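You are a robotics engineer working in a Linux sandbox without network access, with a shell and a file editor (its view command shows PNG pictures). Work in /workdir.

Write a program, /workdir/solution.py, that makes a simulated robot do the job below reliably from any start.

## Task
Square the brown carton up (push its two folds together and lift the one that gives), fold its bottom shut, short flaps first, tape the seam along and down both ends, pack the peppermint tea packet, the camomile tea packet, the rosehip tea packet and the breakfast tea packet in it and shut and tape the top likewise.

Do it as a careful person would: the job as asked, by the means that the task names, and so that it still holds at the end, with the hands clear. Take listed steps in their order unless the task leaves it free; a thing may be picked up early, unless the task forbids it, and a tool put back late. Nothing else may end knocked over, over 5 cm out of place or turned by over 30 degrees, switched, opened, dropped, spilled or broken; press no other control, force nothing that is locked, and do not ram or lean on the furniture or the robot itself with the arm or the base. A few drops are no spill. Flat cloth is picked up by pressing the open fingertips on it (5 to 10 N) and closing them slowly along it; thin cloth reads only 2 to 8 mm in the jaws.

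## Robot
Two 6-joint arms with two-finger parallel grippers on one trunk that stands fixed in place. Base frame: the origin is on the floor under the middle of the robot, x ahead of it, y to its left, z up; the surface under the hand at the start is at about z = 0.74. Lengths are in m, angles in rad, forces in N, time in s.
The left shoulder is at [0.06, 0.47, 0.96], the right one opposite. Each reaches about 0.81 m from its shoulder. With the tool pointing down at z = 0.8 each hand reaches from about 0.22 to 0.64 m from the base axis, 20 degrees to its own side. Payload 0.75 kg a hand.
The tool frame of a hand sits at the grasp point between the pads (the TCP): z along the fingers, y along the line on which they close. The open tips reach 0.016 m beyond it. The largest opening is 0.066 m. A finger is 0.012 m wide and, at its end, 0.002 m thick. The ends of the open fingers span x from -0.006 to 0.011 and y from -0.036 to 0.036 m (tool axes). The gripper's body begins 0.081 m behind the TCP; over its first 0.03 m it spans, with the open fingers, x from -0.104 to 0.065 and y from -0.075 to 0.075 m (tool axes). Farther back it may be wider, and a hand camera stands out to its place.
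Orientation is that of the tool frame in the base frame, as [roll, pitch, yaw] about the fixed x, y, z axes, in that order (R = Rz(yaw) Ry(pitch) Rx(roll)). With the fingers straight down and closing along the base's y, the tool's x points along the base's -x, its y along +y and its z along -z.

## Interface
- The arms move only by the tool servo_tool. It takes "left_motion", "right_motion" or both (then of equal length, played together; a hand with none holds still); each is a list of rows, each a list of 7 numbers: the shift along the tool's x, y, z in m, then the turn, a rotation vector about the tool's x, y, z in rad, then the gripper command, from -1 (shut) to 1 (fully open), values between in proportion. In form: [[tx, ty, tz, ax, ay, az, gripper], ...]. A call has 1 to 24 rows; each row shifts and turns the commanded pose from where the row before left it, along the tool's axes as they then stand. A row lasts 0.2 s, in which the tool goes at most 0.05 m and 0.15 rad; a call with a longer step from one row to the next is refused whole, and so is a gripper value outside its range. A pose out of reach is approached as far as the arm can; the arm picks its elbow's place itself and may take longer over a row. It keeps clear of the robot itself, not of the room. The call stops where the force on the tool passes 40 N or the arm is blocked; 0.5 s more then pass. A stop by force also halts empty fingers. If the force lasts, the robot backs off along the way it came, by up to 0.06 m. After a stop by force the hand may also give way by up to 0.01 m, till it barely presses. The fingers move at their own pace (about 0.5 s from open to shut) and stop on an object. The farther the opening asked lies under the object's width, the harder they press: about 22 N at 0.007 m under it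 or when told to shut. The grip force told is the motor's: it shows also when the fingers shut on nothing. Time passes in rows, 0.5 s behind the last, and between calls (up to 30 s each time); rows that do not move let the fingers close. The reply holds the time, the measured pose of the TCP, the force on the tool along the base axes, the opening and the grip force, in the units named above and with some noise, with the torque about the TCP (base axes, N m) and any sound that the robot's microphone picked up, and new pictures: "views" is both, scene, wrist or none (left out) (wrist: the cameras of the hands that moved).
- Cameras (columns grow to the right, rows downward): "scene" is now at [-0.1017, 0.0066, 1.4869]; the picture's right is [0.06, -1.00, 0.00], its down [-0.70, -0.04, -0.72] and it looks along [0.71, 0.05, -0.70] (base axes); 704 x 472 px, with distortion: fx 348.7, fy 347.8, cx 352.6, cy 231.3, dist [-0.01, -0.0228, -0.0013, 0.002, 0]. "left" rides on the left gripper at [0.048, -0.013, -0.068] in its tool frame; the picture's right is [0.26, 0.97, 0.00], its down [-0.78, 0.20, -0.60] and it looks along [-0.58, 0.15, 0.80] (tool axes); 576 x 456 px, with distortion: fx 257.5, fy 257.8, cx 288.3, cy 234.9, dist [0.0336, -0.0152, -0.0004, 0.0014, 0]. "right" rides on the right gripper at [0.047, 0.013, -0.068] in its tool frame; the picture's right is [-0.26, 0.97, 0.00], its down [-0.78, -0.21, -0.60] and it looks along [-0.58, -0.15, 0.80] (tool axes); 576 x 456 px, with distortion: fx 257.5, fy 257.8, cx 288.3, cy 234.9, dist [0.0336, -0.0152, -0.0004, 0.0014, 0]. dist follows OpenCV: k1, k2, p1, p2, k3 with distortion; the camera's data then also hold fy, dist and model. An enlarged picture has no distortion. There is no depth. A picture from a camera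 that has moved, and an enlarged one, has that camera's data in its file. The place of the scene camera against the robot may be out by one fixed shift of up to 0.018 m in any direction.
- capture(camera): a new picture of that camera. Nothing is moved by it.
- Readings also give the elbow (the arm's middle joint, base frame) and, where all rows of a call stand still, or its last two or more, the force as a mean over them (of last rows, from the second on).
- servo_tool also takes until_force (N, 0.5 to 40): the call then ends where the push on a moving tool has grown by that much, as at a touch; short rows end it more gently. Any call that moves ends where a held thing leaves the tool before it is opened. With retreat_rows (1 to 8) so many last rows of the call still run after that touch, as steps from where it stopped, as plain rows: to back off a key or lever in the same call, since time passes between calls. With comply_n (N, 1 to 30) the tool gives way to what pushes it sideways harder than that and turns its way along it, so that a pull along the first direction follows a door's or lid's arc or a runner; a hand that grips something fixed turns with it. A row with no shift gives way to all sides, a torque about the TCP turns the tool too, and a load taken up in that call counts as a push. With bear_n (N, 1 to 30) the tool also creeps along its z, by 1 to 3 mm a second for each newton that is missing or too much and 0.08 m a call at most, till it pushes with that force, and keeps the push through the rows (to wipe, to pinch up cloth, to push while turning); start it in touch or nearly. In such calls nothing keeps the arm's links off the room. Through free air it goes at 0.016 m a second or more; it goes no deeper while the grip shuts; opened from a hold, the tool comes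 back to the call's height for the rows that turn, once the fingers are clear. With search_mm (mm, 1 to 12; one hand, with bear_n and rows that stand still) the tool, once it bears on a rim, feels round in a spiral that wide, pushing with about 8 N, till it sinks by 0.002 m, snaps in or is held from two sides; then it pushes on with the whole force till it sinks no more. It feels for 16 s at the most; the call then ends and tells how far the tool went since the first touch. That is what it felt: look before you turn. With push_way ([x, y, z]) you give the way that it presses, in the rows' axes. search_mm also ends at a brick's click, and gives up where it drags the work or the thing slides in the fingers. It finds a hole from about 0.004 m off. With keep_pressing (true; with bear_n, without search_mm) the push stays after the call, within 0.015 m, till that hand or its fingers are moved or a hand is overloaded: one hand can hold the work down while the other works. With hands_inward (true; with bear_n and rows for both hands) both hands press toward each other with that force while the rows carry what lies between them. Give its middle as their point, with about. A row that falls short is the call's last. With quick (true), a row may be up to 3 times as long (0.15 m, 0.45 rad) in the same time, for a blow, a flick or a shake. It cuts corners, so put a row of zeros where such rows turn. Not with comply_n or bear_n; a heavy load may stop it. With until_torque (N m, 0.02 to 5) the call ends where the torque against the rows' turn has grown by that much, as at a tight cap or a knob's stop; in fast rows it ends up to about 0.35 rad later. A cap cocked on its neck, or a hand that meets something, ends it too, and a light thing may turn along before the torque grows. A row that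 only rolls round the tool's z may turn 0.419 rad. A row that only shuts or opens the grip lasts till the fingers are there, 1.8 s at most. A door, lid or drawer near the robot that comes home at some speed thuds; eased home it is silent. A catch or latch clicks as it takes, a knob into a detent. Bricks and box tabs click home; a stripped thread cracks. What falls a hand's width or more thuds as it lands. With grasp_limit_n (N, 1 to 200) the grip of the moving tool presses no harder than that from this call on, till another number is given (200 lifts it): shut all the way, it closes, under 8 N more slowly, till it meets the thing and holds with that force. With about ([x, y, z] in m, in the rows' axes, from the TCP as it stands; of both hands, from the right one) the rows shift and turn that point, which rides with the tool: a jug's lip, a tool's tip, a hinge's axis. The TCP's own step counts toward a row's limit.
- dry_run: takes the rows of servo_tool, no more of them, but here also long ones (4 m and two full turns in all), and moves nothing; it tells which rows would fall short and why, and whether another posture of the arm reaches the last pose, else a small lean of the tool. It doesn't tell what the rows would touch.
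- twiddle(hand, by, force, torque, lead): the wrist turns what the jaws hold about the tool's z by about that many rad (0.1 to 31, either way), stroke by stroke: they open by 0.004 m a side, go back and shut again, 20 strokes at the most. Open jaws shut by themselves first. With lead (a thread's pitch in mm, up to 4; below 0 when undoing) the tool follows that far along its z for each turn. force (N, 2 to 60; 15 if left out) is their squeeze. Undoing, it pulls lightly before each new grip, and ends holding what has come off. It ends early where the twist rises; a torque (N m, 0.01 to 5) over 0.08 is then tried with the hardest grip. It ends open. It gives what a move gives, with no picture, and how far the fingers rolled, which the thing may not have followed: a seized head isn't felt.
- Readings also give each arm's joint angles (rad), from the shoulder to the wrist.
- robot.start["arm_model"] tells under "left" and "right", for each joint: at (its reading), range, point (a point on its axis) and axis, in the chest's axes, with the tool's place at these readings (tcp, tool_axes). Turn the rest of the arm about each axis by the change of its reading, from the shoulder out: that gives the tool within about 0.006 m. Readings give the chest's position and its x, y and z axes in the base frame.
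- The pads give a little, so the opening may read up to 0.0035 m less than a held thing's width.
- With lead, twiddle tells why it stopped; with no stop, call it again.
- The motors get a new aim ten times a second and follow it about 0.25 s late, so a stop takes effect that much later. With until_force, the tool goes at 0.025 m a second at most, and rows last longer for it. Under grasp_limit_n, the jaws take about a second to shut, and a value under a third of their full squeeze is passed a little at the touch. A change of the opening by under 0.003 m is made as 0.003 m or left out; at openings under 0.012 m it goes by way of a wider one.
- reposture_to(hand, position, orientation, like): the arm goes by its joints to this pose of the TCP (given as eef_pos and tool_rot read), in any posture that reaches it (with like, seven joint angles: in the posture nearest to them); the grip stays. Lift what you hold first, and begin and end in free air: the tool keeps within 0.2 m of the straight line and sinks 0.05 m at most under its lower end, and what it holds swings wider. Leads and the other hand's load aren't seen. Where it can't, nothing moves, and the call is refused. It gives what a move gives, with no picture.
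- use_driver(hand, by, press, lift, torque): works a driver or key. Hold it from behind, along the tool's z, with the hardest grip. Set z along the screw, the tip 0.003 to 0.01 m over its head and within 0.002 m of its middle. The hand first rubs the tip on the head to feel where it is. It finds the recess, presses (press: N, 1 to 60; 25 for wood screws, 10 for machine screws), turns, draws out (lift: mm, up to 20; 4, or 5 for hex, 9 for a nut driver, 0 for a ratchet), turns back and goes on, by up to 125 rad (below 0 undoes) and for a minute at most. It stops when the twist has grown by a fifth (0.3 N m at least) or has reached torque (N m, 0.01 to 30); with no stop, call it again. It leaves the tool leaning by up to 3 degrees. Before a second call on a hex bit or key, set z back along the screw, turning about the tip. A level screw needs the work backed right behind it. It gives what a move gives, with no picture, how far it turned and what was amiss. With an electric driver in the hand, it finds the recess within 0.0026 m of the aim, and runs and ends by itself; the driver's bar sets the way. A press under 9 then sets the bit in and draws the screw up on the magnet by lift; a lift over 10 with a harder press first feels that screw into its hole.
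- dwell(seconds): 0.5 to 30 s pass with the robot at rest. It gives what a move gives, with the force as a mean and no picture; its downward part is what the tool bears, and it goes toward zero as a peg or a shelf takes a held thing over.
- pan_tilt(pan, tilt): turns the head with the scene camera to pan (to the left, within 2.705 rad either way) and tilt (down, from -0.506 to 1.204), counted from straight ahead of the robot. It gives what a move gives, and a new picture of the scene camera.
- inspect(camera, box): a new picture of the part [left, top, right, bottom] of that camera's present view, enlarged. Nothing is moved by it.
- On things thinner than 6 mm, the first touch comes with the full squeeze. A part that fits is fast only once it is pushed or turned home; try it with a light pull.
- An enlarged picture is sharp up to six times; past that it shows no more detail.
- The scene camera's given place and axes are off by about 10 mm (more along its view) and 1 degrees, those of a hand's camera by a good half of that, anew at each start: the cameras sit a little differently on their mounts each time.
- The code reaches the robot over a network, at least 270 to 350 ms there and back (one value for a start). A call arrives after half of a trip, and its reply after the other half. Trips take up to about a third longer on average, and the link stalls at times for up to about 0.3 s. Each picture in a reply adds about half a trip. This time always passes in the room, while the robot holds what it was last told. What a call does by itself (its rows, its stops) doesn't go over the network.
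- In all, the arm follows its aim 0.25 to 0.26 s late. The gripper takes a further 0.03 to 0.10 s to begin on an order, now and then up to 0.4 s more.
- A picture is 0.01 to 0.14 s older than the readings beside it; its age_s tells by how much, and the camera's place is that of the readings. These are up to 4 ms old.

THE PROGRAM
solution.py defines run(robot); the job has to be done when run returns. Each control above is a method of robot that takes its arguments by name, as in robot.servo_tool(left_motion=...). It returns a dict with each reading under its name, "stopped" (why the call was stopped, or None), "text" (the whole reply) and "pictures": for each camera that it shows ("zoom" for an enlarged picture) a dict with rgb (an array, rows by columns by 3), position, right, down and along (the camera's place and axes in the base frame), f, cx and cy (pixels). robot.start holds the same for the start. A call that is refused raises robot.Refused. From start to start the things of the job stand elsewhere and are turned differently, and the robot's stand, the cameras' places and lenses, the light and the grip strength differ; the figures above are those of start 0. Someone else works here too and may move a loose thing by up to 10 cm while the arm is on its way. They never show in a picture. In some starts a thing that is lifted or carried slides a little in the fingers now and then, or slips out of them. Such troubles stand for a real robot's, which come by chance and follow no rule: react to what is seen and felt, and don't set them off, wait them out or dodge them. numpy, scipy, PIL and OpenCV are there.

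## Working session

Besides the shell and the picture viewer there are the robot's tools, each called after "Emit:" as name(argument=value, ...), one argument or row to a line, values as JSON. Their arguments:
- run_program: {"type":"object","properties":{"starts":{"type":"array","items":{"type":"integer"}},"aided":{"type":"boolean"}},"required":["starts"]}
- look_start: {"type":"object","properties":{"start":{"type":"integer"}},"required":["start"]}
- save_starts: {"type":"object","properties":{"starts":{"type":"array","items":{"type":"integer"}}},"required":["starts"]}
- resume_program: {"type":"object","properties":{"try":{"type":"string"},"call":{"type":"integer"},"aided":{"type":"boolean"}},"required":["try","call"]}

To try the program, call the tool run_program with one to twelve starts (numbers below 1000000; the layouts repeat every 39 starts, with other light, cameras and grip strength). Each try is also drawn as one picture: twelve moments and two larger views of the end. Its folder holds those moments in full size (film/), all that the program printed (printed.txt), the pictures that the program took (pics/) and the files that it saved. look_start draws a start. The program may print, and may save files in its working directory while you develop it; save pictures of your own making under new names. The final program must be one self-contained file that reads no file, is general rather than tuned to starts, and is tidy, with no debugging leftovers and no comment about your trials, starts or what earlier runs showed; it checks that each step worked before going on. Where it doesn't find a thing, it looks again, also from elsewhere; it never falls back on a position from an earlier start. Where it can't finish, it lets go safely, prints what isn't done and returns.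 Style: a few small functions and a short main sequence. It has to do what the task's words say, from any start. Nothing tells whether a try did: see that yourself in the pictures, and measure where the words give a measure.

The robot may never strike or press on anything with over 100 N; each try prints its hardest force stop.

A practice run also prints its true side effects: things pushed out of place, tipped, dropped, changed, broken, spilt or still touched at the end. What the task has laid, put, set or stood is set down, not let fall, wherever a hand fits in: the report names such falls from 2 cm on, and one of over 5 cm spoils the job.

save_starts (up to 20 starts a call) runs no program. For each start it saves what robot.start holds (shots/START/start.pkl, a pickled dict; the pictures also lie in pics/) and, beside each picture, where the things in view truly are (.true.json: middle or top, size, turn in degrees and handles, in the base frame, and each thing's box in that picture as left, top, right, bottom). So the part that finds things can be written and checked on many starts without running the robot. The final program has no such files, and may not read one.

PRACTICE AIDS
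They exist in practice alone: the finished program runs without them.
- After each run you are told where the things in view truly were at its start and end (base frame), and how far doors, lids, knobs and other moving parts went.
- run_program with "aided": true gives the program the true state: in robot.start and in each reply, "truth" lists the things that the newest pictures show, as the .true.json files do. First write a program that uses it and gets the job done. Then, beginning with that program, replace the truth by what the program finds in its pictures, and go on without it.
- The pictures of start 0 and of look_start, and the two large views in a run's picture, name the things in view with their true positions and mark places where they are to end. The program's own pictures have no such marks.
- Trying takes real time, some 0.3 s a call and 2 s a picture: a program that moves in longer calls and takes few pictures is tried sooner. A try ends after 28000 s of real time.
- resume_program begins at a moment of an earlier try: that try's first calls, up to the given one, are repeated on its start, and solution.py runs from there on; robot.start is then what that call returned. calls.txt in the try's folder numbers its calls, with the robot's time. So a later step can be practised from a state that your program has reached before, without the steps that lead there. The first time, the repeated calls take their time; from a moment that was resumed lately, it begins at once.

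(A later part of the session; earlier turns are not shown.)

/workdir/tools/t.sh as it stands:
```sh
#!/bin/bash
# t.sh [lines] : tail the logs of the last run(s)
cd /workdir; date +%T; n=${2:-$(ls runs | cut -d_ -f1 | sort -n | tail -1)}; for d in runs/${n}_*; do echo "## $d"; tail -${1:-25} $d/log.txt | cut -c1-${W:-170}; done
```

Emit:
resume_program(
  try="054_start0",
  call=122,
  aided=true,
)

```text
start 0: the program ran to its end; ended at 504 s after 58 calls; force stops 0; side effects: none; picture: runs/058_start0/film.png
truly, at the start (base frame, m): brown carton middle [0.467, -0.092, 0.742], turned -96.0 degrees; peppermint tea packet middle [0.298, 0.058, 0.759], turned 175.0 degrees; brown carton inside top [0.425, -0.088, 0.818], turned -96.0 degrees; camomile tea packet middle [0.345, 0.256, 0.759], turned -179.0 degrees; rosehip tea packet middle [0.473, 0.135, 0.759], turned 41.0 degrees; breakfast tea packet middle [0.472, 0.24, 0.759], turned -158.0 degrees; brown carton left bottom flap middle [0.388, -0.049, 0.748], turned to 0.0 degrees (shut 90.0, open 0.0); brown carton front bottom flap middle [0.381, -0.083, 0.742], turned to 0.0 degrees (shut 90.0, open 0.0); brown carton left wall middle [0.47, -0.057, 0.748], turned to 2.0 degrees (shut 90.0, open 0.0); brown carton back bottom flap middle [0.365, -0.232, 0.751], turned to 0.0 degrees (shut 90.0, open 0.0); brown carton left top flap middle [0.552, -0.066, 0.748], turned to 0.0 degrees (shut 90.0, open 0.0); brown carton back wall middle [0.451, -0.241, 0.751], turned to 178.0 degrees (shut 90.0, open 0.0); brown carton front top flap middle [0.552, -0.101, 0.742], turned to 0.0 degrees (shut 90.0, open 0.0)
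truly, at the end (base frame, m): brown carton middle [0.43, -0.062, 0.864], turned 141.0 degrees; peppermint tea packet middle [0.363, 0.358, 0.759], turned -135.0 degrees; brown carton inside top [0.382, -0.122, 0.906], turned 141.0 degrees; camomile tea packet middle [0.345, 0.256, 0.759], turned -179.0 degrees; rosehip tea packet middle [0.453, 0.326, 0.759], turned 45.0 degrees; breakfast tea packet middle [0.488, 0.255, 0.759], turned -135.0 degrees; brown carton back wall middle [0.329, -0.178, 0.864], turned to 92.6 degrees (shut 90.0, open 0.0); brown carton back bottom flap middle [0.353, -0.148, 0.912], turned to 90.1 degrees (shut 90.0, open 0.0); brown carton front bottom flap middle [0.406, -0.092, 0.912], turned to 89.8 degrees (shut 90.0, open 0.0); brown carton right bottom flap middle [0.321, -0.075, 0.908], turned to 89.8 degrees (shut 90.0, open 0.0); brown carton back top flap middle [0.329, -0.177, 0.778], turned to 1.4 degrees (shut 90.0, open 0.0); brown carton left bottom flap middle [0.438, -0.165, 0.908], turned to 89.8 degrees (shut 90.0, open 0.0); brown carton right wall middle [0.292, -0.05, 0.864], turned to 87.4 degrees (shut 90.0, open 0.0); brown carton left wall middle [0.466, -0.19, 0.864], turned to 87.4 degrees (shut 90.0, open 0.0); brown carton right top flap middle [0.293, -0.049, 0.782], turned to -0.0 degrees (shut 90.0, open 0.0); brown carton left top flap middle [0.466, -0.191, 0.782], turned to 0.0 degrees (shut 90.0, open 0.0)
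truly, parts that move: brown carton left bottom flap turns from 90 (shut) to 0 (open) degrees: 0 at the start, 0 to 100.8 on the way, 89.8 at the end; brown carton front bottom flap turns from 90 (shut) to 0 (open) degrees: 0 at the start, -1.5 to 90.6 on the way, 89.8 at the end; brown carton left wall turns from 90 (shut) to 0 (open) degrees: 2 at the start, 2 to 87.5 on the way, 87.4 at the end; brown carton back bottom flap turns from 90 (shut) to 0 (open) degrees: 0 at the start, -1.5 to 90.3 on the way, 90.1 at the end; brown carton left top flap turns from 90 (shut) to 0 (open) degrees: 0 at the start, 0 to 0 on the way, 0 at the end; brown carton back wall turns from 90 (shut) to 0 (open) degrees: 178 at the start, 92.5 to 178 on the way, 92.6 at the end; brown carton front top flap turns from 90 (shut) to 0 (open) degrees: 0 at the start, -0.9 to 1.4 on the way, -0.2 at the end; brown carton right bottom flap turns from 90 (shut) to 0 (open) degrees: 37.3 at the start, 37.3 to 95.4 on the way, 89.8 at the end
```

```bash
cd /workdir && W=125 tools/t.sh 120 | tail -n +16
```

```text
[147] L1145/1123 r:462,-531,747 e=-3,2,-0 w=22 F=-3,-1,3 | box 432,-66,864,140.0,t90 bb90 bt2 bw93 fb89 lb90 rb90 rw87
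[148] L1145/1126 r:464,-530,838 e=-1,3,1 w=22 F=5,-1,-8 
[151] held gun -2,-0,1 [0.  0.2 0. ] ('true c', '-1,-3,6', 'h', '-1,-4,5')
   [153] >> ['heard: rip']
   [154] >> ['heard: rip']
[154] L1160 r:491,-188,938 e=-3,0,-4 w=22 F=-0,-0,-9 
   [155] >> ['heard: rip, rip, rip']
[155] L1160 r:414,-125,928 e=-5,4,1 w=22 F=6,2,5 | box 432,-66,864,140.0,t90 bb90 bt2 bw93 fb90 lb90 rb90 rw87
[156] L1158 l:401,-55,917 e=-2,4,-0 w=0 F=-2,3,14 | box 431,-66,864,140.0,t90 bb90 bw93 fb90 lb90 lw87 rb90 rw87
   [157] >> ['heard: rip, rip, rip, rip']
[158] L1160 r:314,-45,940 e=-1,-0,2 w=22 F=-0,-7,-7 | box 431,-67,864,140.0,t90 bb90 bw93 fb90 lb90 lw87 rb90 rw87
   [159] >> ['heard: rip']
   [161] >> ['heard: snap']
[161] L1160 r:394,-110,985 e=-1,-1,0 w=23 F=-5,-5,-10 | box 432,-67,864,140.0,t90 bb90 bw93 fb90 lb90 lw87 rb90 rw87
[162] L1162 r:365,-258,1004 e=-0,2,-0 w=23 F=5,3,0 
[163] L1163 l:364,12,1015 e=1,0,-2 w=0 F=5,-4,-2 | box 430,-62,864,141.0,t90 bb90 bw93 fb90 lb90 lw87 rb90 rw87
[167] L1165/1135 r:463,-534,757 e=-0,-0,5 w=22 F=-4,1,2 | box 430,-62,864,141.0,t90 bb90 bw93 lb90 lw87
[169] L1165/1137 r:460,-533,748 e=-3,0,1 w=43 F=-3,-1,2 
[170] L1165/1138 r:461,-532,839 e=-1,2,2 w=43 F=5,-0,-4 | box 430,-62,864,141.0,t90 bb90 bw93 fb90 lb90 lw87
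=== 9 make_room () call 172 t=490.0
[173] see packet ('peppermint tea',) 364,357,45  true 363,358,-135.0 
[174] see packet ('camomile tea',) 348,257,2  true 345,256,-179.0 
[175] see packet ('rosehip tea',) 455,326,45  true 453,326,45.0 
[176] see packet ('breakfast tea',) 489,253,43  true 488,255,-135.0 
=== 10 turn_over () call 176 t=490.0
[177] see carton  386,-119,-38 (90, 90, 90, 90)  box 430,-62,864,141.0,t90 bb90 bw93 lb90
   [179] >> ["right hand out of reach, approached as far as the arm can: row 13 (row 13: the arm can't take that pose from th
[179] L1193 SWEEP left cross=True dq=[-0.048 -0.084  0.075  0.117  0.174 -0.075] to [ 0.581  0.923  0.763 -2.194 -1.573  1.42
[179] L1193 SWEEP right cross=True dq=[-0.088 -0.009 -0.055 -0.228  0.14   0.223] to [ 0.974 -0.382  2.697  0.43  -0.152 -0.3
TROUBLE at [1373, 1193, 300, 1322, 281, 272, 1302, 240]
Trouble('a move was stopped: out of reach')
END 180
```

```bash
cd /workdir && grep "out of reach," runs/058_start0/log.txt; cat dev/h7.py | tail -22; CHECK=0 WHY=turn_over python3 tools/mock2.py 0 | cut -c1-330
```

```text
   [179] >> ["right hand out of reach, approached as far as the arm can: row 13 (row 13: the arm can't take that pose from this posture; short by 0.005 m and 0.017 rad)"]
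    k=lambda *a,**kw: clasp(a[0],side,s,*a[1:],**kw)
    M0=pose([*C0[:2,3],0.92],C0[:3,:3]); M1=pose([*C1[:2,3],0.92],C1[:3,:3])
    return [k(C0,0,35,0.05,up=0.08),k(C0,0,35,0.02),k(C0,0,35,0.003),k(C0,0,35,0.003,6),k(M0,0,25,0.002,6)]+[k(M1,d*r,0,0,6) for r in (0,45,90,135,180)]+[k(M1,d*180,25,0.002,6),k(C1,d*180,35,0.003,6),k(C1,d*180,35,0.003),k(C1,d*180,35,0.03),k(C1,d*180,35,0.05,up=0.12)]
@guarded
def run(robot):
    g=Rig(robot,('046_start28',119)); L,R=g.arms; B=g.k['B']; G=g.k['G']
    g.go(L,Goal(shift(z=0.02)@L.goal),speed=0.05); g.go(L,L.goal@shift(z=-0.1))
    R.load=(4.4,apply(inv(TIPS)@R.frame,R.load[1])); R.frame=TIPS
    T=G@pointing([-0.040,-0.0165,-0.021],lean(X,40),-Y)
    p,q=choose(R,[[shift(-0.08,0,0.22)@T,shift(z=0.08)@T,T]])
    g.go(R,shift(0,-0.15,0)@R.goal); sweep(g,R,p[0],q); g.go(R,p[1],views='wrist'); g.go(R,shift(z=0.004)@T,speed=0.04); R.load=(0,A(0,0,0)); g.go(R,T); g.show('gun down',R)
    g.go(R,Goal(T,0.3),rest=2); g.go(R,shift(z=0.16)@T,speed=0.1,views='both'); g.show('gun left',R); print(g.T['red tape gun']); g.mark()
    C0=box_true(g,0.832,(0.38,-0.057,-28)); C1=shift(0.39,-0.04,0.822)@turn(Z,-10)
    P={}
    for d in (1,-1):
        try:
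            for a in g.arms: P[a]=choose(a,[flip_path(C0,C1,a.side,s,d) for s in (1,-1)])
            break
        except Trouble as e: print(d,e)
    for a in g.arms: g.swing(a,P[a][0][0].pose,P[a][1])
    def step(i,j,**k): g.move({a:P[a][0][i:j] for a in g.arms},**k); g.show(f'step {i}',L,R)
    step(0,2); step(2,4,speed=0.04); step(4,6,speed=0.06); g.zoom(C1[:3,3],0.3); step(6,8); g.zoom(C1[:3,3],0.3); step(8,11); g.zoom(C1[:3,3],0.3); step(11,12,speed=0.05); step(12,14,speed=0.04); step(14,15); g.zoom(C1[:3,3],0.2); parts(g); g.mark()
0 t=743 pics=69 x=8 cpu=3 ros>(0.46,0.33)t0 pep>(0.29,0.17)t0 drag2
turn_over left 0.6,1.0,1.5,-1.7 | 0.6,1.0,1.4,-1.8 | 0.7,1.0,1.3,-1.8 | 0.7,1.0,1.3,-1.8 | 0.6,1.1,1.5,-1.7 | 0.5,2.0,1.3,-2.5 | 0.5,2.0,1.3,3.0 | 0.5,2.0,1.3,2.2 | 0.5,2.0,1.3,1.4 | 0.5,2.0,1.3,0.6 | 0.5,1.5,0.9,1.1 | 0.5,1.5,0.8,0.9 | 0.5,1.5,0.8,0.9 | 0.5,1.5,0.8,0.9 | 0.4,1.2,1.0,1.3
turn_over left 0.6,1.0,1.5,1.5 | 0.6,1.0,1.4,1.3 | 0.7,1.0,1.3,1.4 | 0.7,1.0,1.3,1.4 | 0.6,1.1,1.5,1.5 | 0.5,2.0,1.3,0.6 | 0.5,2.0,1.3,-0.2 | 0.5,2.0,1.3,-1.0 | 0.5,2.0,1.3,-1.8 | 0.5,2.0,1.3,-2.5 | 0.5,1.5,0.9,-2.1 | 0.5,1.5,0.8,-2.2 | 0.5,1.5,0.8,-2.2 | 0.5,1.5,0.8,-2.3 | 0.4,1.2,1.0,-1.8
turn_over right 0.7,2.1,0.2,0.9 | 0.8,2.9,0.7,0.1 | 0.8,2.9,0.6,0.1 | 0.8,2.9,0.6,0.1 | 0.8,2.7,0.5,0.3 | 0.5,2.0,1.3,0.6 | 0.5,2.0,1.3,-0.2 | 0.5,2.0,1.3,-1.0 | 0.5,2.0,1.3,-1.8 | 0.5,2.0,1.3,-2.5 | 0.5,1.5,0.9,-2.1 | 0.5,1.5,0.8,-2.2 | 0.5,1.5,0.8,-2.2 | 0.5,1.5,0.8,-2.3 | 0.4,1.2,1.0,-1.8
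turn_over right 0.7,2.1,0.2,-2.3 | 0.8,-0.3,-0.7,0.1 | 0.8,-0.3,-0.6,0.1 | 0.8,-0.3,-0.6,0.1 | 0.8,2.7,0.5,-2.8 | 0.5,2.0,1.3,-2.5 | 0.5,2.0,1.3,3.0 | 0.5,2.0,1.3,2.2 | 0.5,2.0,1.3,1.4 | 0.5,2.0,1.3,0.6 | 0.5,1.5,0.9,1.1 | 0.5,1.5,0.8,0.9 | 0.5,1.5,0.8,0.9 | 0.5,1.5,0.8,0.9 | 0.4,1.2,1.0,1.3
```

```bash
cd /workdir && wc -l src/*.py && ls
```

```text
  220 src/a_base.py
  128 src/b_rig.py
  253 src/c_vision.py
  156 src/d_things.py
  518 src/e_steps.py
 1275 total
__pycache__
dev
log.txt
pics
runs
shots
solution.py
src
src_old
src_old2
start0
tools
```

```bash
cd /workdir && cat src/a_base.py src/b_rig.py
```

```text
"""Squares up a flat carton, shuts and tapes its bottom, packs four tea packets, shuts and tapes its top."""
import re
from collections import namedtuple
from itertools import chain, product

import cv2
import numpy as np
from scipy.optimize import least_squares, minimize
from scipy.spatial.transform import Rotation

X, Y, Z = np.eye(3)
TABLE = 0.74


class Trouble(Exception):
    """A step did not work."""


def require(condition, complaint):
    if not condition:
        raise Trouble(complaint)


# ---------------------------------------------------------------- poses (4 x 4 matrices)

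def unit(v):
    return np.asarray(v, float) / np.linalg.norm(v)


def pose(place=(0, 0, 0), axes=np.eye(3)):
    T = np.eye(4)
    T[:3, :3], T[:3, 3] = axes, place
    return T


def shift(x=0.0, y=0.0, z=0.0):
    return pose((x, y, z))


def turn(axis, degrees):
    return pose(axes=Rotation.from_rotvec(unit(axis) * np.radians(degrees)).as_matrix())


def turned_about(point, axis, degrees):
    return pose(point) @ turn(axis, degrees) @ inv(pose(point))


def from_six(v):
    return pose(v[:3], Rotation.from_rotvec(v[3:6]).as_matrix())


def to_six(T):
    return np.r_[T[:3, 3], Rotation.from_matrix(T[:3, :3]).as_rotvec()]


def inv(T):
    return pose(-T[:3, :3].T @ T[:3, 3], T[:3, :3].T)


def apply(T, points):
    return np.asarray(points) @ T[:3, :3].T + T[:3, 3]


def between(A, B, part):
    return A @ from_six(to_six(inv(A) @ B) * part)


def steps_needed(A, B, step, angle):
    change = to_six(inv(A) @ B)
    return max(1, int(np.ceil(max(np.linalg.norm(change[:3]) / step, np.linalg.norm(change[3:]) / angle))))


def pointing(place, along, closing):
    """Hand pose with the fingers along one direction, closing as nearly as they can along another."""
    z = unit(along)
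    y = unit(closing - z * (z @ closing))
    return pose(place, np.c_[np.cross(y, z), y, z])


def lean(toward, degrees):
    """The downward direction, tilted toward a level one."""
    return unit(toward) * np.sin(np.radians(degrees)) - Z * np.cos(np.radians(degrees))


def heading(degrees):
    return turn(Z, degrees)[:3, 0]


def yaw_of(T):
    return np.degrees(np.arctan2(T[1, 0], T[0, 0]))


# ---------------------------------------------------------------- arms

LINKS = np.array([[0, 0, 0], [0.0596, 0, 0.3], [0, 0, 0.2], [0, 0, 0.1], [0, 0, 0.1048], [0, 0, 0.095]])
MASSES = np.array([0, 0.8, 0.5, 0.4, 0.55, 0.2])
LOWEST = np.array([-3.054, -1.815, 0.035, -3.054, -1.833, -3.054])
HIGHEST = np.array([3.054, 1.222, 3.107, 3.054, 2.199, 3.054])
STIFFNESS = np.array([85, 280, 250, 48, 72, 10.0])        # N m per rad
SAG = np.radians([0, 0.148, 0.15, 1.2, 0.45, 0])          # rad per N m of the arm's own weight
FRICTION = np.radians([0.25, 0.5, 0.43, 0.15, 0.1, 0.38])  # rad by which a joint trails its command
TIPS = shift(z=0.016)
SHUT, OPEN, EMPTY = -1.0, 1.0, (0.0, np.zeros(3))
REST = np.array([-0.3, -0.4, 1.9, 0.0, 1.6, 0.0])

# A goal of an arm's working frame, the gripper command to give on arrival, and the force to put on the world there.
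Goal = namedtuple("Goal", "pose grip push", defaults=(None, np.zeros(3)))


def as_goals(goals):
    return [goal if isinstance(goal, Goal) else Goal(goal) for goal in goals]


def opening(width):
    """The gripper command for a width."""
    return min(OPEN, width / 0.033 - 1)


def spin(axis, angle):
    c, s = np.cos(angle), np.sin(angle)
    return np.array([[c, 0, s], [0, 1, 0], [-s, 0, c]] if axis == 1 else [[c, -s, 0], [s, c, 0], [0, 0, 1]])


class Arm:
    """Kinematics of one arm, the errors of its joint readings, and what it was last told."""

    def __init__(self, name, side):
        self.name, self.side = name, side
        self.shoulder = shift(0.06, 0.47 * side, 0.96)
        self.base = self.shoulder       # where the shoulder truly is
        self.offsets = np.zeros(6)      # true joint angles less the readings
        self.mount = None               # the camera in the tool frame
        self.frame = TIPS               # the working frame in the tool frame
        self.load = EMPTY               # weight held, and its middle in the working frame
        self.joints = self.aim = None
        self.grip, self.push, self.drift, self.trim = OPEN, np.zeros(3), np.zeros(6), np.zeros(6)

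    def links(self, q):
        place, axes, points, hinges = self.base[:3, 3], self.base[:3, :3], [], []
        for axis, angle, link in zip((2, 1, 1, 2, 1, 2), q, LINKS):
            sign = 1 if axis == 1 else -self.side
            points.append(place)
            hinges.append(sign * axes[:, axis])
            axes = axes @ spin(axis, sign * angle)
            place = place + axes @ link
        return pose(place, axes), np.array(points), np.array(hinges)

    def tool(self, q):
        return self.links(q)[0]

    def nominal(self, q):
        """The tool's pose as the robot reckons it."""
        return self.shoulder @ inv(self.base) @ self.tool(q)

    def postures(self, T):
        """The joint angles, within their limits, that put the working frame at T."""
        T = inv(self.base) @ T @ inv(self.frame)
        wrist = T[:3, 3] - T[:3, 2] * LINKS[4:, 2].sum()
        upper, crank, fore = np.linalg.norm(LINKS[1]), np.arctan2(*LINKS[1, ::2]), LINKS[2:4, 2].sum()
        cosine = (wrist @ wrist - upper ** 2 - fore ** 2) / (2 * upper * fore)
        if abs(cosine) > 0.985:
            return []
        bend, swing = np.arccos(cosine), np.arctan2(wrist[1], wrist[0])
        lift = np.arctan2(np.hypot(*wrist[:2]), wrist[2]) - np.arctan2(fore * np.sin(bend), upper + fore * cosine)
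        M = (spin(2, swing) @ spin(1, lift + bend)).T @ T[:3, :3]
        found = [np.array([-self.side * swing, lift - crank, bend + crank,
                           -self.side * np.arctan2(f * M[1, 2], f * M[0, 2]), f * np.arccos(np.clip(M[2, 2], -1, 1)),
                           -self.side * np.arctan2(f * M[2, 1], -f * M[2, 0])]) for f in (1, -1)]
        return [q for q in found if np.all(q - self.offsets > LOWEST + 0.04) and np.all(q - self.offsets < HIGHEST - 0.04)]

    def nearest(self, T, q):
        found = self.postures(T)
        require(found, f"the work is out of the {self.name} arm's reach")
        return min(found, key=lambda other: np.abs(other - q).max())

    def command(self):
        """The joint command under which the soft arm rests where it is meant to."""
        T, points, hinges = self.links(self.joints)
        work = T @ self.frame
        middles = (points + np.r_[points[1:], [T[:3, 3]]]) / 2
        own = [hinges[j] @ np.cross(MASSES[j:] @ (middles[j:] - points[j]), -9.81 * Z) for j in range(6)]
        moments = np.cross(work[:3, 3] - points, self.push) + np.cross(apply(work, self.load[1]) - points, self.load[0] * Z)
        return self.joints - self.offsets + (moments * hinges).sum(1) / STIFFNESS - SAG * own + FRICTION * self.drift + self.trim

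    def advance(self, q, push):
        """Take on the next joint angles and push, and return the pose to ask of the robot for them."""
        self.drift = np.clip(self.drift + (q - self.joints) / 0.001, -1, 1)
        self.joints, self.push = q, push
        return self.nominal(self.command())

    @property
    def goal(self):
        return self.tool(self.joints) @ self.frame

    def ease(self, poses, q):
        """How far the joints stay from their limits and from sudden turns on a way; below 0 if it cannot be gone."""
        path = [q]
        try:
            for A, B in zip(poses, poses[1:] + poses[-1:]):
                for part in np.linspace(0, 1, steps_needed(A, B, 0.04, 0.13), endpoint=False):
                    path.append(self.nearest(between(A, B, part), path[-1]))
        except Trouble:
            return -1.0
        return min((path - LOWEST).min(), (HIGHEST - path).min(), 0.6 - np.abs(np.diff(path, axis=0)).max())

    def onward(self, choices):
        """Of several lists of goals, the first that the arm follows with ease from where it is."""
        return max(map(as_goals, choices), key=lambda goals: min(0.2, self.ease([self.goal, *(goal.pose for goal in goals)], self.joints)))

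    def choose(self, choices):
        """Of several lists of goals, the first that the arm follows with ease, and the posture to begin it in."""
        best = 0.0, None
        for goals in map(as_goals, choices):
            for q in sorted(self.postures(goals[0].pose), key=lambda q: abs(q[3])):
                best = max(best, (self.ease([goal.pose for goal in goals], q), (goals, q)), key=lambda entry: entry[0])
                if best[0] > 0.2:
                    return best[1]
        return best[1]


class Rig:
    """The robot, moved in true coordinates."""

    def __init__(self, robot):
        self.robot, self.reply, self.rips = robot, robot.start, 0
        self.left, self.right = self.arms = Arm("left", 1), Arm("right", -1)
        self.adopt()

    def call(self, control, **arguments):
        try:
            reply = getattr(self.robot, control)(**arguments)
        except self.robot.Refused as refusal:
            self.adopt()
            raise Trouble(f"{control} was refused: {refusal}")
        self.rips += len(re.findall(r"\brip\b", reply["text"]))
        if "left_eef_pos" in reply:
            self.reply = reply
        if reply.get("stopped") or "out of reach" in reply["text"]:
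            self.adopt()
            raise Trouble(f"a move was stopped: {reply['stopped'] or 'out of reach'}")
        return reply

    def readings(self, arm):
        return np.delete(self.reply[arm.name + "_joint angles"], 2)

    def where(self, arm):
        return arm.tool(self.readings(arm) + arm.offsets) @ arm.frame

    def miss(self, arm):
        return (self.where(arm) - arm.goal)[:3, 3]

    def width(self, arm):
        return self.reply[arm.name + "_width"]

    def adopt(self):
        """Go on from where the arms stand."""
        for arm in self.arms:
            arm.joints, arm.aim = self.readings(arm) + arm.offsets, arm.nominal(self.readings(arm))
            arm.push, arm.trim = np.zeros(3), np.zeros(6)

    def drive(self, states, views="none"):
        """Take the arms through lists of joint angles and pushes, keeping step."""
        rows = {arm: [] for arm in states}
        for moment in zip(*states.values()):
            aims = {arm: arm.advance(*state) for arm, state in zip(states, moment)}
            count = max(steps_needed(arm.aim, aim, 0.049, 0.147) for arm, aim in aims.items())
            for arm, aim in aims.items():
                stops = [between(arm.aim, aim, i / count) for i in range(count + 1)]
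                rows[arm] += [[*to_six(inv(A) @ B).tolist(), float(arm.grip)] for A, B in zip(stops, stops[1:])]
                arm.aim = aim
        for k in range(0, max(map(len, rows.values())), 24):
            self.call("servo_tool", views="none" if rows[arm][k + 24:] else views,
                      **{arm.name + "_motion": rows[arm][k:k + 24] for arm in states})

    def sweep(self, postures, views="none"):
        """Turn all joints evenly to new angles."""
        count = max(max(steps_needed(arm.tool(arm.joints), arm.tool(q), 0.04, 0.12), int(np.abs(q - arm.joints).max() / 0.11))
                    for arm, q in postures.items())
        for arm in postures:
            arm.trim = np.zeros(6)
        self.drive({arm: [(q, np.zeros(3)) for q in (*np.linspace(arm.joints, end, count + 1)[1:], end)]
                    for arm, end in postures.items()}, views)

    def rest(self, *arms):
        self.sweep({arm: REST for arm in arms or self.arms})

    def reset(self, *arms):
        """Rest the arms, and bring the pose that the robot counts its rows from into line with the one counted here."""
        self.rest(*arms)
        for arm in arms:
            self.call("reposture_to", hand=arm.name, position=arm.aim[:3, 3].tolist(), like=np.insert(arm.command(), 2, 0).tolist(),
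                      orientation=Rotation.from_matrix(arm.aim[:3, :3]).as_euler("xyz").tolist())

    def approach(self, plans):
        """Bring each hand to the beginning of the first of its lists of goals that suits the arm, and return their rest."""
        chosen = {arm: arm.choose(choices) for arm, choices in plans.items()}
        require(all(chosen.values()), "the work is out of an arm's reach")
        for arm, (goals, _) in chosen.items():
            arm.grip = arm.grip if goals[0].grip is None else goals[0].grip
        self.sweep({arm: q for arm, (_, q) in chosen.items()})
        return {arm: goals[1:] for arm, (goals, _) in chosen.items()}

    def go(self, arm, *goals, **options):
        self.move({arm: goals}, **options)

    def move(self, paths, part=slice(None), speed=0.045, tolerance=0.016):
        """Lead the working frames in straight lines through a part of their goals, and see that they get there."""
        moments = list(zip(*(as_goals(goals[part]) for goals in paths.values())))
        states = {arm: [(arm.joints, arm.push)] for arm in paths}
        for goals in moments:
            extend(states, goals, speed)
            grips = {arm: goal.grip for arm, goal in zip(paths, goals) if goal.grip not in (None, arm.grip)}
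            if grips or goals is moments[-1]:
                self.drive({arm: way[1:] for arm, way in states.items()})
                states = {arm: way[-1:] for arm, way in states.items()}
                for arm in paths:
                    require(np.linalg.norm(self.miss(arm)) < tolerance, f"the {arm.name} hand is not where it was sent")
                for arm, grip in grips.items():
                    arm.grip = grip
                if grips:
                    self.drive({arm: states[arm] * 3 for arm in grips})

    def settle(self, *arms):
        """Take out what the arms, in free air, still miss of their goals."""
        for arm in arms:
            miss = arm.joints - self.readings(arm) - arm.offsets
            back = (miss * arm.drift < 0) & (np.abs(miss) > 0.002)
            arm.trim, arm.drift = arm.trim + miss, np.where(back, -arm.drift, arm.drift)
        self.drive({arm: [(arm.joints, arm.push)] for arm in arms})


def extend(states, goals, speed):
    """Add a straight way to each arm's states: at the given speed where a hand pushes, else faster and with a pause."""
    starts = [Goal(arm.tool(way[-1][0]) @ arm.frame, None, way[-1][1]) for arm, way in states.items()]
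    pushing = any(np.any(goal.push) for goal in (*starts, *goals))

    def rows(speed):
        return max(max(steps_needed(start.pose, goal.pose, speed * 0.2, 0.1), int(np.linalg.norm(goal.push - start.push) / 3))
                   for start, goal in zip(starts, goals))

    count = rows(speed) if pushing else max(rows(0.13), min(rows(speed), 4))
    for (arm, way), start, goal in zip(states.items(), starts, goals):
        for part in np.minimum(1, np.arange(1, count + 2 - pushing) / count):
            q = arm.nearest(between(start.pose, goal.pose, part), way[-1][0])
            require(np.abs(q - way[-1][0]).max() < 0.7, f"the {arm.name} wrist would have to flip over")
            way.append((q, start.push + (goal.push - start.push) * part))
```

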